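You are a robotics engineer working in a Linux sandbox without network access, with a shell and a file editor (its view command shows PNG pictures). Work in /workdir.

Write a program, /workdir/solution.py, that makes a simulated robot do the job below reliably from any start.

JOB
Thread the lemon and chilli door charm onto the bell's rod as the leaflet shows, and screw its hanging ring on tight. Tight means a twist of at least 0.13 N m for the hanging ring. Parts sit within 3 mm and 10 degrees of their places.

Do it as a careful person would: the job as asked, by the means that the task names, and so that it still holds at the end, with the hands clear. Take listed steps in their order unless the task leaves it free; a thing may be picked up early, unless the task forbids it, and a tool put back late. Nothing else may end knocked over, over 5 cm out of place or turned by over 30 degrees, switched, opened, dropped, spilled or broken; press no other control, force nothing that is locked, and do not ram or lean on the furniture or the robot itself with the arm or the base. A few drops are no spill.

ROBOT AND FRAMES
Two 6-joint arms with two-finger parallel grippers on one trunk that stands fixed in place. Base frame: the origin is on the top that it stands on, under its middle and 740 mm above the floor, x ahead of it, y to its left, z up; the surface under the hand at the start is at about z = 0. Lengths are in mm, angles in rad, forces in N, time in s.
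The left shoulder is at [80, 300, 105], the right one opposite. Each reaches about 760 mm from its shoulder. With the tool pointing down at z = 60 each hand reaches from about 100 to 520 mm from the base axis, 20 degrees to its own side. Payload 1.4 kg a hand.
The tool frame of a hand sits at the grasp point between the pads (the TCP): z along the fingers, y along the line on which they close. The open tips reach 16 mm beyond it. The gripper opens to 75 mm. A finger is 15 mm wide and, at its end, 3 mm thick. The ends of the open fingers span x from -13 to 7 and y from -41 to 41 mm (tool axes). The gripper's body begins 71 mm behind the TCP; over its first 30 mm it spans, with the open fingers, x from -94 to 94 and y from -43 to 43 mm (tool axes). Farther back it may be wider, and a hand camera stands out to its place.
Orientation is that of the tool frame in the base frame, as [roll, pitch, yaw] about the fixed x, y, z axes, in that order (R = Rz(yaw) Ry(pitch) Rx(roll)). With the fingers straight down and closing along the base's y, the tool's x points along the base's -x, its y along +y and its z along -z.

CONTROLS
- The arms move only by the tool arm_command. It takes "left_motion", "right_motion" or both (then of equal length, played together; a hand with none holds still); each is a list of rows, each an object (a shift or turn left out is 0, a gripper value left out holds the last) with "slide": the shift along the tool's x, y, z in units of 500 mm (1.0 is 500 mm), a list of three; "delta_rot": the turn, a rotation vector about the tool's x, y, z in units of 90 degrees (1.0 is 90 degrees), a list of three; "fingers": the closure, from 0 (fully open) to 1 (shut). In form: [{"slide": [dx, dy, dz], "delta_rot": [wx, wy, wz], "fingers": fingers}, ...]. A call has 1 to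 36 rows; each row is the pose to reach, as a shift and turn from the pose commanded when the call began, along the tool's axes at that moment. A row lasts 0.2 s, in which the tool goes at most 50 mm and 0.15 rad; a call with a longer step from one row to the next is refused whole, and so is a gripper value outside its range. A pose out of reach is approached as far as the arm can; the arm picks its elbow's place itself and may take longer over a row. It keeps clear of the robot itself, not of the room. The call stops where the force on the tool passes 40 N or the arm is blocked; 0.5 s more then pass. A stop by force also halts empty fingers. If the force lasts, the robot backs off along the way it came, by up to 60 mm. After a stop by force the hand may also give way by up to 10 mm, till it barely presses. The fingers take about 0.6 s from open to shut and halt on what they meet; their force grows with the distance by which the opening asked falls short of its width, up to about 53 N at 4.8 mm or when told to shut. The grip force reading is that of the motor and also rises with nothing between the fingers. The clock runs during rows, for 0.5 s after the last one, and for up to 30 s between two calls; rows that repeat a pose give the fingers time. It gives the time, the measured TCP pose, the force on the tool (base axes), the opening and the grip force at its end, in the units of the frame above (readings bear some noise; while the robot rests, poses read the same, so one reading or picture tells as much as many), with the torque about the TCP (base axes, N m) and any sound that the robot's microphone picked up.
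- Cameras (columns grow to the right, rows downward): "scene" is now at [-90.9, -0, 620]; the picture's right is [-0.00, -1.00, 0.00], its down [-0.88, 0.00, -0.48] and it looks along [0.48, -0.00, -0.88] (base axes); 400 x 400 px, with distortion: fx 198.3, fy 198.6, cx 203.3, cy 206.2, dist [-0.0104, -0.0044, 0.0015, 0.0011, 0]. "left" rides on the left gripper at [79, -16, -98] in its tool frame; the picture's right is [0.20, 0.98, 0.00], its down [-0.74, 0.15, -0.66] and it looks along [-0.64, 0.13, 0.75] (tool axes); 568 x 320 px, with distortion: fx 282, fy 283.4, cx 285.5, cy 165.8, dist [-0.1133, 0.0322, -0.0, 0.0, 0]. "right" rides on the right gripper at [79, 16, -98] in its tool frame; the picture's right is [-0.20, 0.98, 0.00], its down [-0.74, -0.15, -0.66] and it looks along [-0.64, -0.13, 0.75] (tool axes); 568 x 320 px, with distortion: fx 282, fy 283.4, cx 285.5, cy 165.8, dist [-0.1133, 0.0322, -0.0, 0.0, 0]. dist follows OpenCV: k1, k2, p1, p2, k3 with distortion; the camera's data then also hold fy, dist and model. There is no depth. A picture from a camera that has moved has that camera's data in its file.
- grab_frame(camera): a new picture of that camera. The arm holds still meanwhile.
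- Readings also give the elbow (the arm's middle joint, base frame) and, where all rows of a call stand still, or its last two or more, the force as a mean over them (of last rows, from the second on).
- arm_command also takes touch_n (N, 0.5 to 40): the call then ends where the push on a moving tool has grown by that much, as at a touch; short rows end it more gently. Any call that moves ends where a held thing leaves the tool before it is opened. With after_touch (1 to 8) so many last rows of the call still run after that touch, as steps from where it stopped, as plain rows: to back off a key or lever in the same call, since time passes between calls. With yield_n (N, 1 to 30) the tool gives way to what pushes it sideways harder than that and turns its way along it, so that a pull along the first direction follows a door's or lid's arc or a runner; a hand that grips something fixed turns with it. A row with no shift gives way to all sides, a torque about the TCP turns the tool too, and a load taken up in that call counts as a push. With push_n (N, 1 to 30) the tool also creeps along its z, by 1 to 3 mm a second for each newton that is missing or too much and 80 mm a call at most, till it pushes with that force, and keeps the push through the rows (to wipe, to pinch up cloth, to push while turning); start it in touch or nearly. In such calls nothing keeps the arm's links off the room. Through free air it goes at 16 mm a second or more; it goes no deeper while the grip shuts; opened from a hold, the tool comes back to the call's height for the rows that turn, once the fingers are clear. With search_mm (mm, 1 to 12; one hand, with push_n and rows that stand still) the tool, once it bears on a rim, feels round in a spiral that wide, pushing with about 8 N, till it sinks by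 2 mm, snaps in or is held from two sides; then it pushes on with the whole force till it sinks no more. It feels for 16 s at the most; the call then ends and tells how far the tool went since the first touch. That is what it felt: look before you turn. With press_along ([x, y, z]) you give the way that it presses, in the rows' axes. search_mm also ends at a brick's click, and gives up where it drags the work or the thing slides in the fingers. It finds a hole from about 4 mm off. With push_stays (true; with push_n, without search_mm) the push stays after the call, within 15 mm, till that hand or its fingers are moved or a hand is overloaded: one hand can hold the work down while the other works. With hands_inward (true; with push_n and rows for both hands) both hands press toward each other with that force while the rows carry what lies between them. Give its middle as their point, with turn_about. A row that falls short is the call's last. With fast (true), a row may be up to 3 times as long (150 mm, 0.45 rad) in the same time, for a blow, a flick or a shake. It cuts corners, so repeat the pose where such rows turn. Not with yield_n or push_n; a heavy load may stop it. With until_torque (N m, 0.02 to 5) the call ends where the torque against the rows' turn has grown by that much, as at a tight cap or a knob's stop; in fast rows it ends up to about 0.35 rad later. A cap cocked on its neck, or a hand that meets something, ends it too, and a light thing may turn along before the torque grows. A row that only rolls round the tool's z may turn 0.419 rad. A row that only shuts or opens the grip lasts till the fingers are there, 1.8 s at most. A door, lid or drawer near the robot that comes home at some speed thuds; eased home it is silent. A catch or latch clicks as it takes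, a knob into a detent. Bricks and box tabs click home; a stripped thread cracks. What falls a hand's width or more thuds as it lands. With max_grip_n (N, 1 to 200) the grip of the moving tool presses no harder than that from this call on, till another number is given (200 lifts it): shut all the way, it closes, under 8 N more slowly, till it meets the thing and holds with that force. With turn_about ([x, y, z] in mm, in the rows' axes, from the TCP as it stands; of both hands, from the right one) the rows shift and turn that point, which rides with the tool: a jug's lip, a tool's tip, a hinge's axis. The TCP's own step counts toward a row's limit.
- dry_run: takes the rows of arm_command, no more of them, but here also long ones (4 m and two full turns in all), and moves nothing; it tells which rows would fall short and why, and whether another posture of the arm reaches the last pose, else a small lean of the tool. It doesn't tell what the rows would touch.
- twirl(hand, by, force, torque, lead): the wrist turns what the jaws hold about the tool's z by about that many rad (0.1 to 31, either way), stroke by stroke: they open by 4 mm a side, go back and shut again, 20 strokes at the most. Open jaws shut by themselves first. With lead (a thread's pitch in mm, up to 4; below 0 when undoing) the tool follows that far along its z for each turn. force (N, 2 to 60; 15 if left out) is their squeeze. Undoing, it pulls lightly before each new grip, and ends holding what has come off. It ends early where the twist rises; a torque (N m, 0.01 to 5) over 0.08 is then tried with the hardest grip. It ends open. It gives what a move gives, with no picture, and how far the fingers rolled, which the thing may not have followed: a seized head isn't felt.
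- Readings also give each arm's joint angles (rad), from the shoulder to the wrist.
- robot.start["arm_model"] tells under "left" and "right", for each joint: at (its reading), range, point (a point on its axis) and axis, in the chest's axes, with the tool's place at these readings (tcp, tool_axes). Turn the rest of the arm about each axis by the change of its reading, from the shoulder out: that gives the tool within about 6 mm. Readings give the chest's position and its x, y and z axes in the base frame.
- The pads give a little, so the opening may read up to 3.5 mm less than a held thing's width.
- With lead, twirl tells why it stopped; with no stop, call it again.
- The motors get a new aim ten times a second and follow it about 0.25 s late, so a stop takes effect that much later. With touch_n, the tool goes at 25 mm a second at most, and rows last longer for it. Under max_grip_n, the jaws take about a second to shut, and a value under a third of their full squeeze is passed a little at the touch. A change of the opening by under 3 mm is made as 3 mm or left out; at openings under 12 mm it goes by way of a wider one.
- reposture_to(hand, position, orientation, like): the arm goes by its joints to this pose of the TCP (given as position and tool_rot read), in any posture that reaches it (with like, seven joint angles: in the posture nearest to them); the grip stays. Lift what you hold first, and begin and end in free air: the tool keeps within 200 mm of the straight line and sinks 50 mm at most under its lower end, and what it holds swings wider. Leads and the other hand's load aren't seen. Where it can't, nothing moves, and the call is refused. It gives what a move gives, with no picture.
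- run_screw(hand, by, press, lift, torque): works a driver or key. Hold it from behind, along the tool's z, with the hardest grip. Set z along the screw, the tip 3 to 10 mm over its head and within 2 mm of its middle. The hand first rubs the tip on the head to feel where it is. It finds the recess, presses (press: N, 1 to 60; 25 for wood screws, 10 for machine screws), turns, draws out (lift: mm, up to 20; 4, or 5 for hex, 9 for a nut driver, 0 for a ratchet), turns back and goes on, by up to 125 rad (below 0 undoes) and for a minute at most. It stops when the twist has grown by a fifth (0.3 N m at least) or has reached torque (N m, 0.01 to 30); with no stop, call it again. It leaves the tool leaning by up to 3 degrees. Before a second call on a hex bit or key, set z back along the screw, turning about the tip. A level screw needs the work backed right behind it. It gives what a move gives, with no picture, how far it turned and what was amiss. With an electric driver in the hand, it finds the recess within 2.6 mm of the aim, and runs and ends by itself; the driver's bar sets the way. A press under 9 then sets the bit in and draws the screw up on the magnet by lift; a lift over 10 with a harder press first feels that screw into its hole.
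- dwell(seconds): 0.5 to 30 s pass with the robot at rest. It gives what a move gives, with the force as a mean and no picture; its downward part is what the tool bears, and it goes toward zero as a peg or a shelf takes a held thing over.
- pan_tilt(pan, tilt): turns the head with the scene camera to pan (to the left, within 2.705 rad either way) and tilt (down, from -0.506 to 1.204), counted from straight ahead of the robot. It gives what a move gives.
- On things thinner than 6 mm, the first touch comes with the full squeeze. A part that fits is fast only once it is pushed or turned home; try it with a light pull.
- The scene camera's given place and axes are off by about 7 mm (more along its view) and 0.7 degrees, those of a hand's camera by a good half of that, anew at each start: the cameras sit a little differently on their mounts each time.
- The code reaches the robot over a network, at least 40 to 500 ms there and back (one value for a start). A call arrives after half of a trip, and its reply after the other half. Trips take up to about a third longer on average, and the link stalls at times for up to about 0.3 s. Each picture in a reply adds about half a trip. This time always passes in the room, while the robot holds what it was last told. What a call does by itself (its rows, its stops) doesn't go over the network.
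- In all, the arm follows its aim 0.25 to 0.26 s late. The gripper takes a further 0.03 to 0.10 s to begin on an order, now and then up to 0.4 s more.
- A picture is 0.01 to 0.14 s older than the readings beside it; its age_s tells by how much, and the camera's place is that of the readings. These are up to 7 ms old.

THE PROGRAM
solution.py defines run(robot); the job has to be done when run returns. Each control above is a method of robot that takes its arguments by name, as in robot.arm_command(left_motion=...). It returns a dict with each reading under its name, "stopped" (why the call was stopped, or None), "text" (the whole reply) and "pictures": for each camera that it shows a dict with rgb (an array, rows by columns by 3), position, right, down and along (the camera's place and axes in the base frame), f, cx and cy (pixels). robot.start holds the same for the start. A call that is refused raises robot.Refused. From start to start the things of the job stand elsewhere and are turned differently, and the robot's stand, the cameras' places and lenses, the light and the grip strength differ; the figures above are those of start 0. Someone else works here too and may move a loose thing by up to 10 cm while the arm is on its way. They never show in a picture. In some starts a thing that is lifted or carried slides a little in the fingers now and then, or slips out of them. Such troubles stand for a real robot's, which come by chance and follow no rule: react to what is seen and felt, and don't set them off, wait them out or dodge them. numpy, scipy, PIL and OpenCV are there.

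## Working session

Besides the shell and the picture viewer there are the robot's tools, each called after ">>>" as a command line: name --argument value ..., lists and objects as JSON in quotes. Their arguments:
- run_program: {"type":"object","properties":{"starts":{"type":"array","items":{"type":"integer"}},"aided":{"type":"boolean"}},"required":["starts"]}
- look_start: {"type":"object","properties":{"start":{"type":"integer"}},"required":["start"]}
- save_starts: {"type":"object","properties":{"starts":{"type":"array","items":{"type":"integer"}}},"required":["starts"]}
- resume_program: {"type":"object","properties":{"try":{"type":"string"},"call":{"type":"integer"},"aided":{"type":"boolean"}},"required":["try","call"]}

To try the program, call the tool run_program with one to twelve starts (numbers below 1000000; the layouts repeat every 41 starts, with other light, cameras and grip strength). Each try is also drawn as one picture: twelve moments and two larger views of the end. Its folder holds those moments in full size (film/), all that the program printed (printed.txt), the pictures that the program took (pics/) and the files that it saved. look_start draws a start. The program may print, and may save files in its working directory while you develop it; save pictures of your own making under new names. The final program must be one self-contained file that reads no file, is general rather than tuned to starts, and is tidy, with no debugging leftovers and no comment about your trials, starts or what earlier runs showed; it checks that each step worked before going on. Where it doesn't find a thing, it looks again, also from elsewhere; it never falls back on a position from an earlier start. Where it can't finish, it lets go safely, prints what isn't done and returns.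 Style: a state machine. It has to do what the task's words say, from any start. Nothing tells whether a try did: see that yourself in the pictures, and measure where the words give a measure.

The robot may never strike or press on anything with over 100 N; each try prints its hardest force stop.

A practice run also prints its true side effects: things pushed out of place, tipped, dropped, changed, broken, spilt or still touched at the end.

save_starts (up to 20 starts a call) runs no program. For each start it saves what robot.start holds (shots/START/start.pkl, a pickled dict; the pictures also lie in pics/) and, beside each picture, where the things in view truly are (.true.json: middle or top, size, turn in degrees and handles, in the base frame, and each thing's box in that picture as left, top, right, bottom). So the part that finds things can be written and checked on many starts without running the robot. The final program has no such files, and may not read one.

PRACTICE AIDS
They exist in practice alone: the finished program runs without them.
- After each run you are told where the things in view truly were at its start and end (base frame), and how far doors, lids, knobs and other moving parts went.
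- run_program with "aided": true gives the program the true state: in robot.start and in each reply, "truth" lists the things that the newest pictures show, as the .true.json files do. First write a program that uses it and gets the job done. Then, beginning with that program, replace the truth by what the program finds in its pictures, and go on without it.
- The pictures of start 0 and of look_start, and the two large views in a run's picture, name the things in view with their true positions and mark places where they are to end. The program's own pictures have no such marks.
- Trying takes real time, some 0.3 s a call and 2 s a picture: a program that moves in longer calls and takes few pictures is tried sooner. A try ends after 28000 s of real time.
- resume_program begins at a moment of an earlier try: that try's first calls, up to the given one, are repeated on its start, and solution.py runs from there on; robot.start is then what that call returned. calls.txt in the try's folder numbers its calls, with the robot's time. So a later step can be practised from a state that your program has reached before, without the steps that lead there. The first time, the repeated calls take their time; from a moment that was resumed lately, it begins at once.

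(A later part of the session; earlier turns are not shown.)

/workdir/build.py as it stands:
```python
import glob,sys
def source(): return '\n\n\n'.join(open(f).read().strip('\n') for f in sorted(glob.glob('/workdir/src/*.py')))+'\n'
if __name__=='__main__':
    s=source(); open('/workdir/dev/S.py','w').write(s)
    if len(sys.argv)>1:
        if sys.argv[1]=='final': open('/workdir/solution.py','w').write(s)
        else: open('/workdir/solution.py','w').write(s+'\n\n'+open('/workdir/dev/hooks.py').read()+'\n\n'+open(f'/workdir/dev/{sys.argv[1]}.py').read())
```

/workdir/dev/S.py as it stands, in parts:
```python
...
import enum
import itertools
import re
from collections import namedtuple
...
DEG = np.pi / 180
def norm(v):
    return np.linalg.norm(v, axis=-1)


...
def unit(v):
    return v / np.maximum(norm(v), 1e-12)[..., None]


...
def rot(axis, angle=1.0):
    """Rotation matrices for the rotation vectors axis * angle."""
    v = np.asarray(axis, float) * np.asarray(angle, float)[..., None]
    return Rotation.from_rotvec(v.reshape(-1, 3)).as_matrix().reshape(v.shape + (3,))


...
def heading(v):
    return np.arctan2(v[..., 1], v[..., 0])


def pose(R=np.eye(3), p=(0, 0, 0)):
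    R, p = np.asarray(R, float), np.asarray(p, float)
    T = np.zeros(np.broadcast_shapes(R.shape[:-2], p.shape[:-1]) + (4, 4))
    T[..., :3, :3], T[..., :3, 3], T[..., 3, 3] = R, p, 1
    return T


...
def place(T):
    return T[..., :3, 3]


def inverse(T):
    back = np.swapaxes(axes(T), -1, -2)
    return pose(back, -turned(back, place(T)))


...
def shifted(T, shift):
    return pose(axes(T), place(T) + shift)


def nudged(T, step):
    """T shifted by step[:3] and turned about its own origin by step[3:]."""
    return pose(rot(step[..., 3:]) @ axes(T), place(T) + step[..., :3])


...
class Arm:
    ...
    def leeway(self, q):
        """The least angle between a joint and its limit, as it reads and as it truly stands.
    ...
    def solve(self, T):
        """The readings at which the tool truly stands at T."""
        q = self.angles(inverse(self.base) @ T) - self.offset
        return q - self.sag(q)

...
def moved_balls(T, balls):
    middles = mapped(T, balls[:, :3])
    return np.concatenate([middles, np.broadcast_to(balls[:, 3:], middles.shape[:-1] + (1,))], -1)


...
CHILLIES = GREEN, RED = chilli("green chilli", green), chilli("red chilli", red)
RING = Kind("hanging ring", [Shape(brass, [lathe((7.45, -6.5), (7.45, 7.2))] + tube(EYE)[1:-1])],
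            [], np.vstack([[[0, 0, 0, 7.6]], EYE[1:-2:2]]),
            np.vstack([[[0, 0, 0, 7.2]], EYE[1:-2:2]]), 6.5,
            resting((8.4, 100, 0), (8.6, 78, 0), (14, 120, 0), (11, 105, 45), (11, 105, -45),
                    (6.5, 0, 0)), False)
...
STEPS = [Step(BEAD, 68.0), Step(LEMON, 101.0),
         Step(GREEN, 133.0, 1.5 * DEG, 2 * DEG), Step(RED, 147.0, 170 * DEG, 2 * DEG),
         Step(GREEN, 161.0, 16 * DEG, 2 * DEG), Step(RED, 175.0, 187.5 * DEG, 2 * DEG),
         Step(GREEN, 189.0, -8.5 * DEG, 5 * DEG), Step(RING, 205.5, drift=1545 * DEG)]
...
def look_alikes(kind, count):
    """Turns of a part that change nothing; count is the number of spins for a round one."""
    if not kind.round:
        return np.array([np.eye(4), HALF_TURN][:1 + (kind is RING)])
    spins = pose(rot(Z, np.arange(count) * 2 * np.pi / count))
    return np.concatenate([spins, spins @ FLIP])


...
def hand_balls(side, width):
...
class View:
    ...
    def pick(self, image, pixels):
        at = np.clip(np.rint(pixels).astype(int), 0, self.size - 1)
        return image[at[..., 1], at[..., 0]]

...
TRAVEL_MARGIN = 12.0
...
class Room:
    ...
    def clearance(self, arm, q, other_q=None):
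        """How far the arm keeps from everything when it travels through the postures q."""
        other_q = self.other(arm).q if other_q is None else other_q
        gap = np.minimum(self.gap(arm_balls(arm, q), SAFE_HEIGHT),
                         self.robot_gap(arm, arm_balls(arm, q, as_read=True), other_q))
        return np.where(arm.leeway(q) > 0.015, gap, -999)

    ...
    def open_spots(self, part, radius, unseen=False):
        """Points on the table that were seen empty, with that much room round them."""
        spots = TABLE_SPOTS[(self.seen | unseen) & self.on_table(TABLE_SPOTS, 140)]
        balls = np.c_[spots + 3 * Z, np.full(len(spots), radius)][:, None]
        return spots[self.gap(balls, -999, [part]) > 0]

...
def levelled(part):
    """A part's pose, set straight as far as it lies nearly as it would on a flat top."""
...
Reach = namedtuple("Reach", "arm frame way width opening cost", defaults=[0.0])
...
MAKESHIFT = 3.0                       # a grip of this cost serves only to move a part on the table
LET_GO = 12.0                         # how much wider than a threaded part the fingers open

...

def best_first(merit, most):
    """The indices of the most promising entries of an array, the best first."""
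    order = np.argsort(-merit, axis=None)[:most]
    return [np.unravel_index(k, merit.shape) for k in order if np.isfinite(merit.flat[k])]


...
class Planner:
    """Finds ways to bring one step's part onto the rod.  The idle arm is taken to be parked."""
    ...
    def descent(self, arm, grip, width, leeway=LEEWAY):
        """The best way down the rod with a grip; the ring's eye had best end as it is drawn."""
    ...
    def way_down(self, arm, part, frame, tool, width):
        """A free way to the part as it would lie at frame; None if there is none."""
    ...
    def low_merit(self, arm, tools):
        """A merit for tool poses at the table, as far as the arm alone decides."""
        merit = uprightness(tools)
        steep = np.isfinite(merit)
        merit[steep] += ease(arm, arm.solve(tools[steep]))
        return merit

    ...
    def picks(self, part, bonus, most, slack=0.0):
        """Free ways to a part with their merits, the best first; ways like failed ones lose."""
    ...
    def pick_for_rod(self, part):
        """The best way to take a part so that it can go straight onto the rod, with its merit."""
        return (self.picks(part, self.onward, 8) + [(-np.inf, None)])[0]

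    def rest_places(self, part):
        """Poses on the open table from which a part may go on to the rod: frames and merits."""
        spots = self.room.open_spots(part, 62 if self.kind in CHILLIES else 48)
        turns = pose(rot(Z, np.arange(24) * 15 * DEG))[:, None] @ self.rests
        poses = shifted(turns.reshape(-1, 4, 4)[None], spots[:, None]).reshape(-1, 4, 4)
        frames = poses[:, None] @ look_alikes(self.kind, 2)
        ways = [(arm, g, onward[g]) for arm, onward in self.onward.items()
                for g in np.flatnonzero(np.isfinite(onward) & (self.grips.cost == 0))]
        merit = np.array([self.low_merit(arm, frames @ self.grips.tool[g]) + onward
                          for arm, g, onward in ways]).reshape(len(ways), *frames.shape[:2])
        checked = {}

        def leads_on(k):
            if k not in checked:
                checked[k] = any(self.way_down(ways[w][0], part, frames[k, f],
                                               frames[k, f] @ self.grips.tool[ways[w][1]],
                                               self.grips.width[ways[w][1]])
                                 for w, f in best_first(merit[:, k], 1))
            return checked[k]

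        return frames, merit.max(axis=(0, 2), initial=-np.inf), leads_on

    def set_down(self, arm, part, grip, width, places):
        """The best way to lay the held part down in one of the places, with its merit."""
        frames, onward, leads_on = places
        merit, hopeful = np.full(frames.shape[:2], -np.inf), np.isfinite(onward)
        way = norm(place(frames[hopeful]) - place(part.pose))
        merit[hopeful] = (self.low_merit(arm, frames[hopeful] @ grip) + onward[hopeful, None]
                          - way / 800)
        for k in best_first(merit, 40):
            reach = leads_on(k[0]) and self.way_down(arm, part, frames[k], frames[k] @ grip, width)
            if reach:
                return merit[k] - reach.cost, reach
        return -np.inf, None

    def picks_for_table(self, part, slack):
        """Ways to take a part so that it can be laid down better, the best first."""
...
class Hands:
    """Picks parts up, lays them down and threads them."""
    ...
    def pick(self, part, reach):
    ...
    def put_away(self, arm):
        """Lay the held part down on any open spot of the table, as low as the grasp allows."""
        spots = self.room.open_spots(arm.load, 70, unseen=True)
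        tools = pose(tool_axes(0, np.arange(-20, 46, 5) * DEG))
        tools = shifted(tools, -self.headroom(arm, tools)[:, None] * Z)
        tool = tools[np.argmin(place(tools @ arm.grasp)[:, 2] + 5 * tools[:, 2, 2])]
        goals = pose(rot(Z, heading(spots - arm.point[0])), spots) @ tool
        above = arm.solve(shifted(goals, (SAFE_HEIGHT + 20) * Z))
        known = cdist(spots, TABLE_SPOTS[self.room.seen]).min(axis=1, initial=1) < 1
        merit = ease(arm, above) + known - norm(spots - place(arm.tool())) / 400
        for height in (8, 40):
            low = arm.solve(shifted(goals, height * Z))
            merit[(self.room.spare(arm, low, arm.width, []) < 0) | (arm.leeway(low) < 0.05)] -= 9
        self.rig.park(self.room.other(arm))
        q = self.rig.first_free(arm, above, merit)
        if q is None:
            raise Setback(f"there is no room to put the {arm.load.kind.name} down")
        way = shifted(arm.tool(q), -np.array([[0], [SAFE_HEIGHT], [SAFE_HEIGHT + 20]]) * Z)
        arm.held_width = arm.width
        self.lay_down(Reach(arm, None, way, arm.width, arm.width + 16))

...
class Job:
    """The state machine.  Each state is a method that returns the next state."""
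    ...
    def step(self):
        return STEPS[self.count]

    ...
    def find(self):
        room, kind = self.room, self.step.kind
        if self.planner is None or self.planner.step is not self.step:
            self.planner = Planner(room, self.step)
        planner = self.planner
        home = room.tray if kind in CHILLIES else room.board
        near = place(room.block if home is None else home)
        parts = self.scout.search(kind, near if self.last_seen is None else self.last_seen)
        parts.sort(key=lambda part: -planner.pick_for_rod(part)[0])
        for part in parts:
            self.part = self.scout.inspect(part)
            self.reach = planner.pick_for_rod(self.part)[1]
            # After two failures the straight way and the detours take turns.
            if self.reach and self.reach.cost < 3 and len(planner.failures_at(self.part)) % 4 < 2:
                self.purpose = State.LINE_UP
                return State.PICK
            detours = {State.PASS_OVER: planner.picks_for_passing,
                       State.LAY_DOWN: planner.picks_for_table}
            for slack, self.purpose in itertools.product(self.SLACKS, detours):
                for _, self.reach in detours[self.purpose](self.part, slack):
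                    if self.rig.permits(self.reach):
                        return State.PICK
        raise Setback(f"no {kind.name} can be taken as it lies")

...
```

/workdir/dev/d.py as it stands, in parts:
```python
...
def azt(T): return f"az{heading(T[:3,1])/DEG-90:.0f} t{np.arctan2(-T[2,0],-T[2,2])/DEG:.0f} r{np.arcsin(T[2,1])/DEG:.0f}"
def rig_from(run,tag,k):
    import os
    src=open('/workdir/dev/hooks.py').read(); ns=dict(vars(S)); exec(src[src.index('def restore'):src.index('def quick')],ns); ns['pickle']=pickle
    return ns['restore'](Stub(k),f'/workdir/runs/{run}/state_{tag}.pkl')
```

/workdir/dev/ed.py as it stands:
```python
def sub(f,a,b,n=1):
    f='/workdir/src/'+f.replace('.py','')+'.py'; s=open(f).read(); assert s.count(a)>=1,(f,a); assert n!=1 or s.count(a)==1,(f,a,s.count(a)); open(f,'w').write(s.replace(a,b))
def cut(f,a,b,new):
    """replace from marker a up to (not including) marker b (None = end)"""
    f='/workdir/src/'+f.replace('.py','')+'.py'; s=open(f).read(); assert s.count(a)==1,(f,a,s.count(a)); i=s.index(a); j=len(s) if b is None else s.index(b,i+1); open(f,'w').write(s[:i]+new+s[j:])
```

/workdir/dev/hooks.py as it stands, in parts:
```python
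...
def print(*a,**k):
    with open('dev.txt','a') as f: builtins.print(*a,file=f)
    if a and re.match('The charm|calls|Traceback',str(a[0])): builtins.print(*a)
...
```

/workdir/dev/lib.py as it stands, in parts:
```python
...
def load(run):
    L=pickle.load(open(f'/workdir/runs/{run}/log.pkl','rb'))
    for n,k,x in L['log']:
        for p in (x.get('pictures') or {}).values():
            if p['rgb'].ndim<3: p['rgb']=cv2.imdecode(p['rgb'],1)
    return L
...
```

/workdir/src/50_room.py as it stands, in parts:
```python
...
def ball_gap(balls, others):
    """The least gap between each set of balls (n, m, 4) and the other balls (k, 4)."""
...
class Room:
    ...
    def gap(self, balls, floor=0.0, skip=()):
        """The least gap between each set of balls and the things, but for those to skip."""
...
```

```bash
cd /workdir/dev && cat > z3.py <<'E'
from d import *
import sys,collections
rig=rig_from('070_start622',357,7); room=rig.room
part=[p for p in room.loose if p.kind is RING][0]
P=Planner(room,STEPS[-1])
part.pose=shifted(RING.rests[0],[100,480,0]); places=P.rest_places(part)
m,r=P.picks_for_table(part,0)[0]; arm=r.arm; grip=inverse(r.frame)@r.way[-1]; width=r.width
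frames,onward,leads_on=places
merit,hopeful=np.full(frames.shape[:2],-np.inf),np.isfinite(onward)
way=norm(place(frames[hopeful])-place(part.pose))
merit[hopeful]=P.low_merit(arm,frames[hopeful]@grip)+onward[hopeful,None]-way/800
print(np.isfinite(merit).sum())
t=time.time(); n=0
for i,k in enumerate(best_first(merit,1200)):
    tool=frames[k]@grip
    goals=shifted(tool,np.arange(5)[:,None]*unit(Z-tool[2,1]*tool[:3,1]))
    w=P.way_down(arm,part,frames[k],tool,width); n+=bool(w)
    if i<24 or (w and n<8): print(i,round(merit[k],2),place(tool).round(),azt(tool),P.gap(arm,goals,width+5,part).round(1),ball_gap(moved_balls(goals,hand_balls(arm.side,width+3)),moved_balls(frames[k],RING.balls)).round(1)[:2],bool(w))
print(n,time.time()-t)
E
python z3.py; sed -n '/def spare/,/def open_spots/p' ../src/50_room.py; sed -n '/    def gap/,/def spare/p' ../src/50_room.py
```

```text
371
0 -1.27 [100. 480.  19.] az15 t10 r0 [1.3 2.3 3.3 4.3 5.3] [1.4 1.4] True
1 -1.27 [100. 480.  19.] az-15 t10 r0 [1.3 2.3 3.3 4.3 5.3] [1.4 1.4] True
2 -1.27 [100. 480.  19.] az-0 t10 r0 [1.3 2.3 3.3 4.3 5.3] [1.4 1.4] True
3 -1.27 [100. 480.  19.] az30 t10 r0 [1.3 2.3 3.3 4.3 5.3] [1.4 1.4] True
4 -1.27 [100. 480.  19.] az-195 t10 r0 [1.3 2.3 3.3 4.3 5.3] [1.4 1.4] True
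5 -1.27 [100. 480.  19.] az-180 t10 r0 [1.3 2.3 3.3 4.3 5.3] [1.4 1.4] True
6 -1.27 [100. 480.  19.] az-210 t10 r0 [1.3 2.3 3.3 4.3 5.3] [1.4 1.4] True
7 -1.27 [100. 480.  19.] az-225 t10 r0 [1.3 2.3 3.3 4.3 5.3] [1.4 1.4] True
8 -1.27 [100. 480.  19.] az-240 t10 r0 [1.3 2.3 3.3 4.3 5.3] [1.4 1.4] True
9 -1.27 [100. 480.  19.] az-30 t10 r0 [1.3 2.3 3.3 4.3 5.3] [1.4 1.4] True
10 -1.32 [100. 520.  19.] az15 t10 r0 [1.3 2.3 3.3 4.3 5.3] [1.4 1.4] True
11 -1.32 [140. 480.  19.] az15 t10 r0 [1.3 2.3 3.3 4.3 5.3] [1.4 1.4] True
12 -1.32 [100. 520.  19.] az-180 t10 r0 [1.3 2.3 3.3 4.3 5.3] [1.4 1.4] True
13 -1.32 [100. 520.  19.] az-195 t10 r0 [1.3 2.3 3.3 4.3 5.3] [1.4 1.4] True
14 -1.32 [100. 520.  19.] az-225 t10 r0 [1.3 2.3 3.3 4.3 5.3] [1.4 1.4] True
15 -1.32 [100. 520.  19.] az-240 t10 r0 [1.3 2.3 3.3 4.3 5.3] [1.4 1.4] True
16 -1.32 [140. 480.  19.] az-0 t10 r0 [1.3 2.3 3.3 4.3 5.3] [1.4 1.4] True
17 -1.32 [140. 480.  19.] az-45 t10 r0 [1.3 2.3 3.3 4.3 5.3] [1.4 1.4] True
18 -1.32 [140. 480.  19.] az-255 t10 r0 [1.3 2.3 3.3 4.3 5.3] [1.4 1.4] True
19 -1.32 [140. 480.  19.] az-240 t10 r0 [1.3 2.3 3.3 4.3 5.3] [1.4 1.4] True
20 -1.32 [140. 480.  19.] az-195 t10 r0 [1.3 2.3 3.3 4.3 5.3] [1.4 1.4] True
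21 -1.32 [140. 480.  19.] az-210 t10 r0 [1.3 2.3 3.3 4.3 5.3] [1.4 1.4] True
22 -1.32 [140. 480.  19.] az-225 t10 r0 [1.3 2.3 3.3 4.3 5.3] [1.4 1.4] True
23 -1.32 [100. 520.  19.] az-210 t10 r0 [1.3 2.3 3.3 4.3 5.3] [1.4 1.4] True
313 7.444087982177734
    def spare(self, arm, q, width, skip, carried=None, slack=0.0):
        """The room to spare in close work, beyond a margin that grows away from the fingertips.

        Slack narrows the margin; at 1 the fingertips may brush things, and from 1.3 on it only
        lets the hand nearer to the robot itself.  The other arm is taken to be parked.
        """
        balls, read = arm_balls(arm, q, width, carried), arm_balls(arm, q, width, as_read=True)
        tips = mapped(arm.tool(q), 12 * Z)[:, None]
        margin = np.clip(0.06 * (norm(balls[..., :3] - tips) - width / 2), 0.4, 10)
        brush = min(slack, 1.3)
        balls[..., 3] += margin - brush * (0.4 * margin + 2)
        return np.minimum(self.gap(balls, -brush, skip),
                          self.robot_gap(arm, read, self.other(arm).parked) - 9 + 6 * slack)

    def choose_parking(self):
        """Give each arm a posture out to its side, clear of the walls."""
        for arm in self.arms:
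            outward = np.arange(50, 121, 10) * DEG * arm.side
            spots = place(arm.foot) + turned(rot(Z, outward), [250, 0, 170])
            q = arm.solve(pose(tool_axes(outward, 25 * DEG), spots))
            arm.parked = q[np.argmax(np.minimum(self.gap(arm_balls(arm, q)[:, 4:]), 40))]

    def move_block(self, T):
        """Note that the block stands at T, with all that is on it."""
        motion = T @ inverse(self.block)
        self.block, self.rod = T, motion @ self.rod
        for part in self.threaded:
            part.pose = motion @ part.pose

    def on_rod(self, height, yaw):
        """Poses on the rod; the yaw counts from the block's x axis."""
        return pose(axes(self.block) @ rot(Z, yaw), mapped(self.rod, np.multiply.outer(height, Z)))

    def yaw_of(self, T):
        return wrap(heading(T[:3, 0]) - heading(self.block[:3, 0]))

    def open_spots(self, part, radius, unseen=False):
    def gap(self, balls, floor=0.0, skip=()):
        """The least gap between each set of balls and the things, but for those to skip."""
        points = balls[..., :3]
        x, y, z = np.moveaxis(points, -1, 0)
        mast = np.hypot(x + 15, y) - 50
        gaps = [z - floor, CEILING - z, self.wall_gap(points) - 20, x + 200, mast,
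                self.leaflet_gap(points) - 6, slab_gap(self.block, BLOCK_HALF, BLOCK_TOP, points)]
        others = [moved_balls(self.block, BELL_BALLS)]
        for arm in self.arms:
            gaps += [slab_gap(arm.foot, FOOT_HALF, FOOT_TOP, points),
                     slab_gap(arm.foot, [COLUMN_RADIUS] * 2, COLUMN_TOP, points, 30)]
        if self.board is not None:
            gaps.append(slab_gap(self.board, BOARD_HALF, BOARD_TOP, points))
            others.append(moved_balls(self.board, PEG_BALLS))
        if self.tray is not None:
            hollow = np.minimum(-slab_gap(self.tray, TRAY_HALF - 7, 999, points), z - TRAY_FLOOR)
            gaps.append(np.maximum(slab_gap(self.tray, TRAY_HALF, TRAY_RIM, points, 10), hollow))
        if "rod" not in skip:
            others.append(moved_balls(self.rod, ROD_BALLS))
        others += [part.balls() for part in self.loose + self.threaded if part not in skip]
        solid = (np.minimum.reduce(gaps) - balls[..., 3]).min(axis=-1)
        return np.minimum(solid, ball_gap(balls, np.vstack(others)))

    def robot_gap(self, arm, balls, other_q):
        """How far an arm keeps from itself and from the other one in any of its postures.

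        The robot refuses moves by its readings, so the balls are to be those as read.
        """
        other = self.other(arm)
        own, others = (balls_along(*each.point[:2], 59, 2) for each in (arm, other))
        others = np.vstack([others, *arm_balls(other, np.atleast_2d(other_q), as_read=True)])
        upper_arm = norm(balls[:, 15:, None, :3] - balls[:, None, :4, :3]) - balls[:, 15:, 3:] - 40
        foot = slab_gap(arm.foot, FOOT_HALF, COLUMN_TOP, balls[:, 12:, :3]) - balls[:, 12:, 3] - 5
        gaps = [ball_gap(balls[:, 12:], own), upper_arm.min(axis=(1, 2)), foot.min(axis=1),
                ball_gap(balls, others) - ARM_MARGIN]
        return np.minimum.reduce(gaps) - self.caution

    def clearance(self, arm, q, other_q=None):
        """How far the arm keeps from everything when it travels through the postures q."""
        other_q = self.other(arm).q if other_q is None else other_q
        gap = np.minimum(self.gap(arm_balls(arm, q), SAFE_HEIGHT),
                         self.robot_gap(arm, arm_balls(arm, q, as_read=True), other_q))
        return np.where(arm.leeway(q) > 0.015, gap, -999)

    def spare(self, arm, q, width, skip, carried=None, slack=0.0):
```

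```bash
cd /workdir/dev && cat > z3.py <<'E'
from d import *
rig=rig_from('070_start622',357,7); room=rig.room
part=[p for p in room.loose if p.kind is RING][0]
P=Planner(room,STEPS[-1]); arm=room.arms[0]
for a in (90,180,270):
  T=shifted(pose(rot(Z,a*DEG))@RING.rests[0],[140,480,0]); part.pose=T
  for f in T@look_alikes(RING,2):
    for g in range(16):
        tool=f@P.grips.tool[g]; m=P.low_merit(arm,tool[None])[0]+P.onward[arm][g]; width=P.grips.width[g]
        if not np.isfinite(m): continue
        goals=shifted(tool,np.arange(5)[:,None]*unit(Z-tool[2,1]*tool[:3,1]))
        print(a,g,round(m,2),azt(tool),P.gap(arm,goals,width+5,part).round(1),ball_gap(moved_balls(goals,hand_balls(arm.side,width+3)),moved_balls(f,RING.balls)).round(1)[:2],bool(P.way_down(arm,part,f,tool,width)))
E
python z3.py
```

```text
90 5 -2.39 az0 t-40 r-0 [-21.9 -20.9 -19.9 -18.9 -17.9] [1.7 1.7] False
90 6 -1.77 az0 t-35 r-0 [-12.6 -11.6 -10.6  -9.6  -8.6] [1.7 1.8] False
90 7 -1.27 az0 t-30 r-0 [-4.6 -3.6 -2.6 -1.6 -0.6] [1.7 1.8] False
90 8 -1.3 az0 t-25 r-0 [-3.5 -2.5 -1.5 -0.5  0.5] [1.7 1.8] True
90 9 -2.54 az0 t-20 r-0 [-3.2 -2.2 -1.2 -0.2  0.8] [1.7 1.8] True
90 10 -2.53 az0 t-15 r-0 [-2.9 -1.9 -0.9  0.1  1.1] [1.7 1.8] True
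90 11 -2.51 az0 t-10 r-0 [-2.5 -1.5 -0.5  0.5  1.5] [1.7 1.8] True
90 12 -2.52 az0 t-5 r-0 [-2.1 -1.1 -0.1  0.9  1.9] [1.7 1.8] True
90 13 -3.3 az0 t-0 r-0 [-1.6 -0.6  0.4  1.4  2.4] [1.7 1.7] True
180 6 -2.64 az90 t-35 r-0 [-12.7 -11.7 -10.7  -9.7  -8.7] [1.7 1.8] False
180 7 -1.47 az90 t-30 r-0 [-4.6 -3.6 -2.6 -1.6 -0.6] [1.7 1.8] False
180 8 -1.3 az90 t-25 r-0 [-3.5 -2.5 -1.5 -0.5  0.5] [1.7 1.8] False
180 9 -2.54 az90 t-20 r-0 [-3.2 -2.2 -1.2 -0.2  0.8] [1.7 1.8] True
180 10 -2.53 az90 t-15 r-0 [-2.9 -1.9 -0.9  0.1  1.1] [1.7 1.8] True
180 11 -2.51 az90 t-10 r-0 [-2.5 -1.5 -0.5  0.5  1.5] [1.7 1.8] True
180 12 -2.52 az90 t-5 r-0 [-2.1 -1.1 -0.1  0.9  1.9] [1.7 1.8] True
180 13 -3.3 az90 t-0 r-0 [-1.6 -0.6  0.4  1.4  2.4] [1.7 1.7] True
270 5 -2.32 az-180 t-40 r-0 [-21.9 -20.9 -19.9 -18.9 -17.9] [1.7 1.7] False
270 6 -1.77 az-180 t-35 r-0 [-12.7 -11.7 -10.7  -9.7  -8.7] [1.7 1.8] False
270 7 -1.27 az-180 t-30 r-0 [-4.6 -3.6 -2.6 -1.6 -0.6] [1.7 1.8] False
270 8 -1.3 az-180 t-25 r-0 [-3.5 -2.5 -1.5 -0.5  0.5] [1.7 1.8] True
270 9 -2.54 az-180 t-20 r-0 [-3.2 -2.2 -1.2 -0.2  0.8] [1.7 1.8] True
270 10 -2.53 az-180 t-15 r-0 [-2.9 -1.9 -0.9  0.1  1.1] [1.7 1.8] True
270 11 -2.51 az-180 t-10 r-0 [-2.5 -1.5 -0.5  0.5  1.5] [1.7 1.8] True
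270 12 -2.52 az-180 t-5 r-0 [-2.1 -1.1 -0.1  0.9  1.9] [1.7 1.8] True
270 13 -3.3 az-180 t-0 r-0 [-1.6 -0.6  0.4  1.4  2.4] [1.7 1.7] True
```

```bash
cd /workdir && nproc && cat dev/ed.py && cp dev/S.py dev/S15.py && python - <<'E'
import re
p='src/80_plan.py'; s=open(p).read()
a="for w, f in best_first(merit[:, k], 1))"; assert a in s
open(p,'w').write(s.replace(a,"for w, f in best_first(merit[:, k], 8))"))
p='src/85_hands.py'; s=open(p).read()
a='''        goals = pose(rot(Z, heading(spots - arm.point[0])), spots) @ tool
'''
b='''        aside = self.rig.rng.uniform(-75, 75, len(spots)) * DEG
        goals = pose(rot(Z, heading(spots - arm.point[0]) + aside), spots) @ tool
'''
assert a in s; s=s.replace(a,b)
a='''"""Lay the held part down on any open spot of the table, as low as the grasp allows."""'''
b='''"""Lay the held part down on any open spot, turned anyhow and as low as the grasp allows."""'''
assert a in s; s=s.replace(a,b)
open(p,'w').write(s)
E
python build.py; awk 'length>100' dev/S.py
cat > dev/z4.py <<'E'
"""Monte Carlo of the planner on real snapshots: does each part get to the rod without a put-away?"""
import os; os.environ['OMP_NUM_THREADS']=os.environ['OPENBLAS_NUM_THREADS']='1'
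import sys
if os.environ.get('OLD'): import S15; sys.modules['S']=S15
from d import *
from multiprocessing import Pool
def snaps():
    out={}
    for f in sorted(glob.glob('/workdir/runs/0[4-7]*/state_*.pkl'),key=lambda f:(f.split('/')[-2],int(f.split('_')[-1][:-4]))):
        run=f.split('/')[-2]
        if int(run[:3])<48: continue
        d=pickle.load(open(f,'rb')); e=d.get('extra') or {}; c=e.get('count')
        if e.get('state')=='FIND' and c is not None and c<8 and len(d['threaded'])==c and any(p[0]==STEPS[c].kind.name for p in d['loose']): out.setdefault((run,c),f.split('_')[-1][:-4])
    return [(r,c,t) for (r,c),t in out.items()]
def trial(x):
    run,c,tag=x; rig=rig_from(run,tag,7); room=rig.room; step=STEPS[c]; kind=step.kind; rng=np.random.default_rng(int(tag)+c)
    for a in room.arms: a.q=a.parked
    P=Planner(room,step); part=next(p for p in room.loose if p.kind is kind); T0=part.pose; res=[]
    for rep in range(3):
        t0=time.process_time(); part.pose=T0
        if rep:
            sp=room.open_spots(part,62 if kind in CHILLIES else 40,unseen=True); sp=sp[norm(sp-place(T0))<200]
            if not len(sp): continue
            part.pose=shifted(pose(rot(Z,rng.uniform(0,7)))@kind.rests[rng.choice([0,2]) if kind.round else 0],sp[rng.integers(len(sp))])
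        s=''; at=place(part.pose)[:2].round()
        for it in range(6):
            m,r=P.pick_for_rod(part)
            if r and r.cost<3:
                g=inverse(nudged(inverse(inverse(r.frame)@r.way[-1]),rng.normal(0,1,6)*[1,.2,1,DEG,2*DEG,DEG]))
                if P.descent(r.arm,g,r.width,.01).top is not None: s+='R'; break
                s+='d'
            else: r=next((x[1] for sl in Job.SLACKS for x in P.picks_for_table(part,sl)),None)
            if r is None: s+='X'; break
            g=inverse(nudged(inverse(inverse(r.frame)@r.way[-1]),rng.normal(0,1,6)*[1,.2,1,DEG,2*DEG,DEG]))
            _,d=P.set_down(r.arm,part,g,r.width,P.rest_places(part))
            if d is None: s+='P'; break
            part.pose=d.frame; part.pose=nudged(levelled(part),rng.normal(0,1,6)*[1.5,1.5,0,0,0,3*DEG]); s+='+'
        res.append((run,c,tag,rep,s,at,round(time.process_time()-t0,1)))
    return res
if __name__=='__main__':
    import collections
    if not os.path.exists('snaps.pkl'): pickle.dump(snaps(),open('snaps.pkl','wb'))
    L=[x for x in pickle.load(open('snaps.pkl','rb')) if str(x[1]) in sys.argv[1]][::int(sys.argv[2])]; print(len(L),flush=True)
    R=sum(Pool().map(trial,L,1),[]); print(collections.Counter((r[1],r[4]) for r in R),'cpu',np.percentile([r[6] for r in R],[50,90,100]))
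    for r in [r for r in R if r[4] not in('R','+R','++R')][:25]: print(r)
E
cd dev && time OLD=1 timeout 560 python z4.py 7 3
```

```text
2
def sub(f,a,b,n=1):
    f='/workdir/src/'+f.replace('.py','')+'.py'; s=open(f).read(); assert s.count(a)>=1,(f,a); assert n!=1 or s.count(a)==1,(f,a,s.count(a)); open(f,'w').write(s.replace(a,b))
def cut(f,a,b,new):
    """replace from marker a up to (not including) marker b (None = end)"""
    f='/workdir/src/'+f.replace('.py','')+'.py'; s=open(f).read(); assert s.count(a)==1,(f,a,s.count(a)); i=s.index(a); j=len(s) if b is None else s.index(b,i+1); open(f,'w').write(s[:i]+new+s[j:])
23
Counter({(7, 'R'): 39, (7, '+R'): 23, (7, 'P'): 6, (7, 'X'): 1}) cpu [ 0.4   5.42 15.6 ]
('049_start344', 7, '351', 1, 'P', array([140., 240.]), 3.2)
('055_start425', 7, '344', 0, 'X', array([146., 297.]), 15.6)
('055_start466', 7, '351', 0, 'P', array([149., 302.]), 15.1)
('060_start431', 7, '412', 0, 'P', array([158., 278.]), 3.9)
('068_start576', 7, '357', 0, 'P', array([171., 215.]), 6.1)
('068_start590', 7, '357', 0, 'P', array([211., 288.]), 5.5)
('068_start590', 7, '357', 2, 'P', array([140., 280.]), 15.5)
real	2m11.212s
user	3m43.959s
sys	0m2.942s
```

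```bash
cd /workdir/dev && time timeout 570 python z4.py 7 1
```

```text
67
Counter({(7, 'R'): 110, (7, '+R'): 72, (7, 'P'): 13, (7, 'X'): 4, (7, 'd+R'): 2}) cpu [ 0.5  7.5 19.3]
('048_start335', 7, '415', 2, 'P', array([140., 280.]), 9.7)
('048_start337', 7, '335', 0, 'P', array([216., 179.]), 9.2)
('048_start343', 7, '379', 0, 'X', array([149., 299.]), 15.5)
('049_start346', 7, '456', 0, 'P', array([316.,  36.]), 2.4)
('055_start384', 7, '348', 0, 'X', array([148., 299.]), 16.7)
('055_start425', 7, '344', 0, 'X', array([146., 297.]), 16.2)
('055_start466', 7, '351', 0, 'P', array([149., 302.]), 17.3)
('056_start425', 7, '353', 0, 'P', array([153., 297.]), 2.5)
('060_start431', 7, '412', 0, 'P', array([158., 278.]), 4.5)
('060_start433', 7, '476', 0, 'P', array([207., 279.]), 5.1)
('060_start537', 7, '327', 2, 'P', array([140., 280.]), 15.4)
('067_start567', 7, '365', 0, 'd+R', array([245., 202.]), 0.8)
('068_start576', 7, '357', 0, 'P', array([171., 215.]), 7.5)
('068_start580', 7, '382', 2, 'd+R', array([500., 440.]), 0.7)
('068_start581', 7, '378', 0, 'P', array([221., 309.]), 6.9)
('068_start589', 7, '330', 0, 'X', array([149., 298.]), 16.3)
('068_start590', 7, '357', 0, 'P', array([211., 288.]), 5.7)
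('068_start590', 7, '357', 2, 'P', array([140., 280.]), 19.3)
('068_start597', 7, '378', 0, 'P', array([203., 283.]), 5.3)
real	6m36.735s
user	12m56.517s
sys	0m0.660s
```

```bash
cd /workdir/dev && python - <<'E'
s=open('z4.py').read()
s=s.replace("""            if d is None: s+='P'; break
            part.pose=d.frame;""","""            if d is None:
                s+='P'; H=Hands(rig,None); o=[]; H.lay_down=o.append; rig.park=lambda a:None; a=r.arm
                rig.first_free=lambda a,q,m,*_:next((q[k] for k, in best_first(m,60) if room.clearance(a,q[k][None])[0]>TRAVEL_MARGIN),None)
                a.load,a.grasp,a.width,a.q=part,inverse(g),r.width,a.solve(r.way[0]); room.loose.remove(part)
                try: H.put_away(a)
                except Setback: s+='!'; break
                finally: room.loose.append(part); a.load,a.width,a.q=None,75,a.parked
                T=o[0].way[-1]@inverse(g); ax=0 if kind in CHILLIES else 2
                R0=kind.rests[2 if kind.round and abs(T[2,2])<.8 else 0]
                d=Reach(a,shifted(pose(rot(Z,heading(T[:3,ax])-heading(R0[:3,ax])))@R0,place(T)*[1,1,0]),0,0,0)
            part.pose=d.frame;""").replace("r[4] not in('R','+R','++R')","r[4] not in('R','+R','++R','d+R')")
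s=s.replace("[::int(sys.argv[2])];","[::int(sys.argv[2])]; L=[x for x in L if len(sys.argv)<4 or x[0][-3:] in sys.argv[3:]];")
open('z4.py','w').write(s)
E
grep -v "^   " ../runs/068_start589/dev.txt | sed -n '/#330/,$p' | cut -c1-170 | head -14; time timeout 570 python z4.py 7 1 335 337 346 466 431 433 537 576 581 590 597
```

```text
  814 #330 check [10s cpu 1] green [240.  83. 191.] err [ 1.7 -2.5  1.6] tilt 0/0 yaw 2 0.81 z 190.6 yaw -5.0 rod [236.0, 90.0, 114.0] y-90.0 t0
  838 #338 find [24s cpu 5] hangi [146. 306.  14.] err [-2.6 -0.4 -0.5] tilt 112/114 yaw -3 0.86 left az-50 t-11 r-24 w15+6
  859 #345 pick [22s cpu 0] 
  859 #346 check_grasp [0s cpu 0] w 13.3 hangi [167. 308.  73.] err [-0.9 -0.9 -1.8] tilt 108/115 yaw -14
  875 #351 lay_down [15s cpu 0] 
  884 #356 find [9s cpu 3] hangi [164. 435.   6.] err [-3.1  2.2 -0.1] tilt 99/100 yaw -1 0.84 left az42 t-1 r5 w15+16
  904 #363 pick [20s cpu 0] 
  904 #364 check_grasp [0s cpu 0] w 14.3 hangi [166. 433.  70.] err [-3.2  0.8  1.8] tilt 100/100 yaw -0
  920 #369 lay_down [15s cpu 0] 
  931 #374 find [11s cpu 1] hangi [191. 432.   6.] err [-4.5  1.5 -0. ] tilt 100/100 yaw -1 0.93 left az-30 t-10 r-0 w30+16
  948 #381 pick [18s cpu 0] 
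  948 #382 check_grasp [0s cpu 0] w 28.6 hangi [199. 430.  68.] err [-2.3  0.5  1.2] tilt 102/100 yaw 180
  973 #396 line_up [25s cpu 1] az-80 t91 r1 depth 17
  976 #399 thread [4s cpu 0] 
12
Counter({(7, 'R'): 14, (7, '+R'): 10, (7, 'P+R'): 8, (7, 'P++R'): 4}) cpu [ 4.2 13.4 16.9]
('048_start335', 7, '415', 2, 'P+R', array([140., 280.]), 10.5)
('048_start337', 7, '335', 0, 'P+R', array([216., 179.]), 9.3)
('049_start346', 7, '456', 0, 'P+R', array([316.,  36.]), 2.9)
('055_start466', 7, '351', 0, 'P+R', array([149., 302.]), 16.9)
('060_start431', 7, '412', 0, 'P+R', array([158., 278.]), 4.4)
('060_start433', 7, '476', 0, 'P++R', array([207., 279.]), 10.1)
('060_start433', 7, '476', 1, 'P+R', array([140., 320.]), 15.4)
('060_start537', 7, '327', 2, 'P+R', array([140., 280.]), 15.4)
('068_start576', 7, '357', 0, 'P++R', array([171., 215.]), 11.0)
('068_start581', 7, '378', 0, 'P++R', array([221., 309.]), 10.6)
('068_start590', 7, '357', 0, 'P+R', array([211., 288.]), 6.0)
('068_start597', 7, '378', 0, 'P++R', array([203., 283.]), 11.2)
real	1m55.952s
user	3m43.428s
sys	0m0.216s
```

```bash
cd /workdir/dev && time timeout 570 python z4.py 0123456 2
```

```text
229
Counter({(1, 'R'): 93, (0, 'R'): 88, (4, '+R'): 61, (2, '+R'): 53, (6, '+R'): 53, (5, '+R'): 52, (3, '+R'): 50, (2, 'R'): 43, (6, 'R'): 43, (5, 'R'): 40, (3, 'R'): 37, (4, 'R'): 29, (0, 'd+R'): 8, (1, '+R'): 6, (0, '+R'): 3, (3, '+d+R'): 3, (4, 'P+R'): 3, (3, '+d+d+R'): 3, (4, 'd+R'): 2, (5, '+d+R'): 2, (6, '+d+R'): 2, (4, '++R'): 2, (5, '+d+d+R'): 1, (3, 'P++R'): 1, (5, 'd+R'): 1, (4, '++++++'): 1, (2, '+d+R'): 1, (4, '+d+R'): 1, (2, 'd+R'): 1, (6, 'P+R'): 1, (3, 'd+R'): 1, (2, 'P++R'): 1, (3, '++R'): 1}) cpu [ 0.3  2.9 27.9]
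('048_start335', 5, '242', 0, '+d+R', array([326., -55.]), 3.4)
('049_start344', 3, '140', 1, '+d+R', array([ 260., -200.]), 2.2)
('049_start344', 3, '140', 2, '+d+R', array([140.,   0.]), 2.6)
('049_start344', 5, '242', 0, '+d+d+R', array([368., -37.]), 2.9)
('049_start370', 4, '222', 0, 'P+R', array([ 409., -117.]), 1.2)
('049_start374', 3, '134', 0, 'P++R', array([ 275., -109.]), 3.5)
('055_start430', 4, '209', 0, 'P+R', array([ 166., -104.]), 1.2)
('055_start430', 4, '209', 1, '++++++', array([ 220., -240.]), 14.2)
('055_start430', 6, '294', 0, '+d+R', array([245., -92.]), 2.9)
('055_start430', 6, '294', 1, '+d+R', array([140.,   0.]), 3.6)
('060_start433', 2, '170', 0, '+d+R', array([280., -65.]), 2.8)
('067_start553', 3, '133', 0, '+d+R', array([325., -53.]), 2.7)
('067_start553', 3, '133', 2, '+d+d+R', array([ 340., -240.]), 2.3)
('067_start581', 4, '198', 1, '+d+R', array([ 100., -120.]), 3.6)
('068_start580', 3, '163', 1, '+d+d+R', array([140., -40.]), 3.0)
('068_start581', 4, '240', 0, 'P+R', array([138., -81.]), 4.3)
('068_start589', 6, '277', 0, 'P+R', array([ 357., -135.]), 1.7)
('068_start609', 2, '111', 0, 'P++R', array([ 354., -221.]), 3.7)
('070_start622', 3, '155', 2, '+d+d+R', array([ 340., -240.]), 2.3)
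('070_start622', 5, '257', 0, '+d+R', array([368., -55.]), 3.2)
real	8m46.860s
user	17m20.559s
sys	0m1.707s
```

```bash
cd /workdir/dev && cat > z5.py <<'E'
from d import *
run,c,tag='055_start430',4,'209'
rig=rig_from(run,tag,7); room=rig.room; step=STEPS[c]; kind=step.kind
for a in room.arms: a.q=a.parked
P=Planner(room,step); part=next(p for p in room.loose if p.kind is kind); print(place(room.block),[(a.offset/DEG).round(1) for a in room.arms])
for arm in room.arms:
    o=P.onward[arm]; print(arm.name,[(int(g),round(float(o[g]),1)) for g in np.flatnonzero(np.isfinite(o))])
for seed in range(8):
    rng=np.random.default_rng(seed); part.pose=shifted(pose(rot(Z,rng.uniform(0,7)))@kind.rests[0],[220,-240,0]); print('seed',seed)
    for it in range(5):
        m,r=P.pick_for_rod(part)
        if r and r.cost<3: print('   R'); break
        r0=r; r=next((x[1] for sl in Job.SLACKS for x in P.picks_for_table(part,sl)),None)
        _,d=P.set_down(r.arm,part,inverse(r.frame)@r.way[-1],r.width,P.rest_places(part))
        part.pose=d.frame; m2,r2=P.pick_for_rod(part)
        print('  ',r0 and r0.cost,azt(r.way[-1]),'->',place(d.frame).round(),round(heading(d.frame[:3,0])/DEG),'exact',round(m2,1),r2 and (r2.cost,azt(r2.way[-1]),r2.arm.leeway(r2.arm.solve(np.array(r2.way))).round(2)))
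        part.pose=nudged(levelled(part),rng.normal(0,1,6)*[1.5,1.5,0,0,0,3*DEG])
E
python z5.py
```

```text
[286.8  138.67   0.  ] [array([ 0. ,  0.1, -0.1,  4.5,  0.3,  3.2]), array([ 0.2, -0.4,  0.1,  0.7,  1.5, -3.4])]
left [(9, -2.5), (10, -1.5), (11, -0.9), (12, -0.8), (13, -0.9), (14, -0.9)]
right [(701, -1.3)]
seed 0
   R
seed 1
   None az25 t-10 r0 -> [ 180. -200.    7.] -60 exact -7.3 (4.0, 'az-60 t45 r0', array([1.03, 1.06, 1.06]))
   R
seed 2
   None az-255 t-5 r0 -> [ 180. -200.    7.] -60 exact -7.3 (4.0, 'az-60 t45 r0', array([1.03, 1.06, 1.06]))
   None az-61 t-5 r0 -> [ 180. -200.    7.] -60 exact -7.3 (4.0, 'az-60 t45 r0', array([1.03, 1.06, 1.06]))
   R
seed 3
   None az34 t-20 r0 -> [ 180. -200.    7.] -60 exact -7.3 (4.0, 'az-60 t45 r0', array([1.03, 1.06, 1.06]))
   None az-246 t-5 r0 -> [ 180. -200.    7.] -60 exact -7.3 (4.0, 'az-60 t45 r0', array([1.03, 1.06, 1.06]))
   None az-61 t5 r0 -> [ 180. -200.    7.] -60 exact -7.3 (4.0, 'az-60 t45 r0', array([1.03, 1.06, 1.06]))
   None az-237 t-0 r0 -> [ 180. -200.    7.] -60 exact -7.3 (4.0, 'az-60 t45 r0', array([1.03, 1.06, 1.06]))
   4.0 az-61 t-5 r0 -> [ 180. -200.    7.] -60 exact -7.3 (4.0, 'az-60 t45 r0', array([1.03, 1.06, 1.06]))
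seed 4
   None az18 t-5 r0 -> [ 180. -200.    7.] -60 exact -7.3 (4.0, 'az-60 t45 r0', array([1.03, 1.06, 1.06]))
   R
seed 5
   None az-37 t-0 r0 -> [ 180. -200.    7.] -60 exact -7.3 (4.0, 'az-60 t45 r0', array([1.03, 1.06, 1.06]))
   None az-242 t-0 r0 -> [ 180. -200.    7.] -60 exact -7.3 (4.0, 'az-60 t45 r0', array([1.03, 1.06, 1.06]))
   4.0 az-63 t5 r0 -> [ 180. -200.    7.] -60 exact -7.3 (4.0, 'az-60 t45 r0', array([1.03, 1.06, 1.06]))
   R
seed 6
   None az36 t-20 r0 -> [ 180. -200.    7.] -60 exact -7.3 (4.0, 'az-60 t45 r0', array([1.03, 1.06, 1.06]))
   None az-58 t-5 r0 -> [ 180. -200.    7.] -60 exact -7.3 (4.0, 'az-60 t45 r0', array([1.03, 1.06, 1.06]))
   R
seed 7
   R
```

```bash
cd /workdir/dev && cat > z6.py <<'E'
from d import *
run,c,tag='055_start430',4,'209'
rig=rig_from(run,tag,7); room=rig.room; step=STEPS[c]; kind=step.kind
for a in room.arms: a.q=a.parked
P=Planner(room,step); part=next(p for p in room.loose if p.kind is kind)
print([(p.kind.name,place(p.pose).round()) for p in room.loose])
for u in (False,True):
    sp=room.open_spots(part,62,u); print(u,len(sp),sp[(abs(sp[:,1])<200)][:,:2].tolist())
arm=room.arms[1]; T=shifted(pose(rot(Z,-60*DEG))@kind.rests[0],[180,-200,0]); part.pose=T
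for g in (699,700,701):
    tool=T@P.grips.tool[g]; goals=shifted(tool,np.arange(5)[:,None]*Z)
    for w in (0,5,9,13,19): print(g,azt(tool),w,P.gap(arm,goals,16.6+w,part).round(2))
E
python z6.py; grep -v "^   " ../runs/055_start430/dev.txt | sed -n '/#209/,$p' | cut -c1-150 | head -14
```

```text
[('hanging ring', array([274., 421.,  15.])), ('green chilli', array([ 166., -104.,    7.])), ('red chilli', array([324., -58.,  11.]))]
False 68 [[540.0, -160.0], [540.0, -120.0]]
True 149 [[60.0, -120.0], [60.0, 120.0], [100.0, -120.0], [100.0, -80.0], [100.0, -40.0], [100.0, 0.0], [100.0, 40.0], [100.0, 80.0], [100.0, 120.0], [140.0, -120.0], [140.0, -80.0], [140.0, -40.0], [140.0, 0.0], [140.0, 40.0], [140.0, 80.0], [140.0, 120.0], [540.0, -160.0], [540.0, -120.0]]
699 az-240 t35 r0 0 [-1.71 -0.71  0.29  1.29  2.29]
699 az-240 t35 r0 5 [-1.71 -0.71  0.29  1.29  2.29]
699 az-240 t35 r0 9 [-1.71 -0.71  0.29  1.29  2.29]
699 az-240 t35 r0 13 [-1.71 -0.71  0.29  1.29  2.29]
699 az-240 t35 r0 19 [-1.71 -0.71  0.29  1.29  2.29]
700 az-240 t40 r0 0 [-1.85 -0.85  0.15  1.15  2.15]
700 az-240 t40 r0 5 [-1.85 -0.85  0.15  1.15  2.15]
700 az-240 t40 r0 9 [-1.85 -0.85  0.15  1.15  2.15]
700 az-240 t40 r0 13 [-1.85 -0.85  0.15  1.15  2.15]
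700 az-240 t40 r0 19 [-1.85 -0.85  0.15  1.15  2.15]
701 az-240 t45 r0 0 [-1.94 -0.94  0.06  1.06  2.06]
701 az-240 t45 r0 5 [-1.94 -0.94  0.06  1.06  2.06]
701 az-240 t45 r0 9 [-1.94 -0.94  0.06  1.06  2.06]
701 az-240 t45 r0 13 [-1.94 -0.94  0.06  1.06  2.06]
701 az-240 t45 r0 19 [-1.94 -0.94  0.06  1.06  2.06]
  543 #209 check [12s cpu 1] red c [287. 140. 149.] err [ 2.5 -3.9  1.9] tilt 0/0 yaw 1 0.77 z 148.9 yaw 170.4 rod [286.0, 140.0, 114.0] y-90.0 t0
  554 #213 find [12s cpu 1] green [170. -98.   8.] err [-0.3 -3.   0.5] tilt 0/0 yaw 2 0.86 left az-110 t30 r0 w17+16
  587 #222 pick [33s cpu 0] 
  587 #223 check_grasp [0s cpu 0] w 16.1 green [175. -71.  65.] err [-2.9 -1.7 -0.5] tilt 0/1 yaw 2
  607 #233 line_up [20s cpu 1] az-75 t30 r1 depth 62
  615 #237 thread [9s cpu 0] 
  628 #240 check [13s cpu 0] green [290. 135. 160.] err [ 1.5 -1.9 -1.3] tilt 0/0 yaw 2 0.86 z 159.7 yaw 16.1 rod [286.0, 140.0, 114.0] y-90.0 t0
  645 #246 find [17s cpu 4] red c [326. -60.  12.] err [-2.8 -1.2  0.5] tilt 0/0 yaw 2 0.91 right az96 t0 r-0 w17+16
  672 #254 pick [27s cpu 0] 
  672 #255 check_grasp [0s cpu 0] w 16.3 red c [329. -59.  72.] err [ 0.7 -1.1  0.1] tilt 1/0 yaw 1
  689 #261 lay_down [16s cpu 0] 
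  701 #266 find [12s cpu 2] red c [138. -82.   8.] err [-0.2 -1.3  0.5] tilt 0/0 yaw 3 0.92 left az1 t30 r0 w17+16
  732 #275 pick [31s cpu 0] 
  732 #276 check_grasp [0s cpu 0] w 16.2 red c [135. -82.  66.] err [-1.9 -1.7 -0.9] tilt 1/1 yaw 1
```

```bash
cd /workdir && python - <<'E'
import sys; sys.path.insert(0,'dev')
from ed import *
sub('80_plan','''LET_GO = 12.0 ''','''CRAMPED = 3.0                         # and so does a reach of this cost
LET_GO = 12.0 ''')
sub('80_plan','''def best_first(merit, most):''','''def roomy(reach):
    return reach is not None and reach.cost < CRAMPED


def best_first(merit, most):''')
sub('80_plan','''        return (self.picks(part, self.onward, 8) + [(-np.inf, None)])[0]
''','''        picks = self.picks(part, self.onward, 8)
        return next((pick for pick in picks if roomy(pick[1])), (-np.inf, None))
''')
cut('80_plan','''        checked = {}
''','''        return frames, merit.max(axis=(0, 2)''','''
        def reach(frame, arm, g, _):
            return self.way_down(arm, part, frame, frame @ self.grips.tool[g], self.grips.width[g])

        @functools.cache
        def leads_on(k):
            return any(roomy(reach(frames[k, f], *ways[w])) for w, f in best_first(merit[:, k], 8))

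''')
sub('80_plan','''        """Poses on the open table from which a part may go on to the rod: frames and merits."""
''','''        """Poses on the open table from which a part may go on to the rod.

        Returns their frames, their merits, and a test of whether the way on from one is free.
        """
''')
sub('80_plan','''        for k in best_first(merit, 40):
            reach = leads_on(k[0]) and self.way_down(arm, part, frames[k], frames[k] @ grip, width)
''','''        for k in itertools.islice((k for k in best_first(merit, 300) if leads_on(k[0])), 40):
            reach = self.way_down(arm, part, frames[k], frames[k] @ grip, width)
''')
sub('90_job','if self.reach and self.reach.cost < 3 and len','if self.reach and len')
sub('00_head','import itertools\n','import functools\nimport itertools\n')
E
python build.py; awk 'length>100' dev/S.py; cd dev; sed -i "s/r\[4\] not in('R','+R','++R','d+R')/len(r[4])>4 or r[4][-1]!='R'/" z4.py; python z5.py | tail -17; time timeout 500 python z4.py 01234567 4
```

```text
   None az-255 t-5 r0 -> [ 180. -200.    7.] -75 exact -3.9 (np.float64(0.5), 'az-255 t45 r0', array([0.15, 0.17, 0.17]))
   R
seed 3
   None az34 t-20 r0 -> [ 180. -200.    7.] -75 exact -3.9 (np.float64(0.5), 'az-255 t45 r0', array([0.15, 0.17, 0.17]))
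   None az-261 t-0 r0 -> [ 180. -200.    7.] -75 exact -3.9 (np.float64(0.5), 'az-255 t45 r0', array([0.15, 0.17, 0.17]))
   R
seed 4
   None az18 t-5 r0 -> [ 180. -200.    7.] -75 exact -3.9 (np.float64(0.5), 'az-255 t45 r0', array([0.15, 0.17, 0.17]))
   R
seed 5
   None az-37 t-0 r0 -> [ 180. -200.    7.] -75 exact -3.9 (np.float64(0.5), 'az-255 t45 r0', array([0.15, 0.17, 0.17]))
   R
seed 6
   None az36 t-20 r0 -> [ 180. -200.    7.] -75 exact -3.9 (np.float64(0.5), 'az-255 t45 r0', array([0.15, 0.17, 0.17]))
   R
seed 7
   R
132
Counter({(1, 'R'): 86, (5, '+R'): 49, (7, 'R'): 44, (5, 'R'): 40, (3, '+R'): 39, (3, 'R'): 29, (7, '+R'): 28, (0, 'R'): 27, (4, 'R'): 14, (4, '+R'): 11, (1, '+R'): 7, (3, '+d+d+R'): 3, (0, 'd+R'): 2, (7, 'd+R'): 2, (7, 'P++R'): 2, (4, 'd+R'): 1, (5, '+d+R'): 1, (5, '+d+d+R'): 1, (5, 'P++R'): 1, (5, 'd+R'): 1, (4, '++R'): 1, (0, '+R'): 1, (3, '+d+R'): 1, (7, 'X'): 1, (3, 'd+R'): 1, (7, 'P+R'): 1, (3, '+d+d++R'): 1, (3, '++R'): 1}) cpu [ 0.3  3.9 28. ]
('049_start344', 5, '242', 0, '+d+d+R', array([368., -37.]), 3.3)
('067_start553', 3, '133', 2, '+d+d+R', array([ 340., -240.]), 2.4)
('068_start580', 3, '163', 1, '+d+d+R', array([140., -40.]), 2.8)
('068_start589', 7, '330', 0, 'X', array([149., 298.]), 16.3)
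('068_start594', 3, '163', 1, '+d+d++R', array([140.,   0.]), 4.6)
('070_start622', 3, '155', 2, '+d+d+R', array([ 340., -240.]), 2.6)
real	6m55.388s
user	13m28.504s
sys	0m1.013s
```

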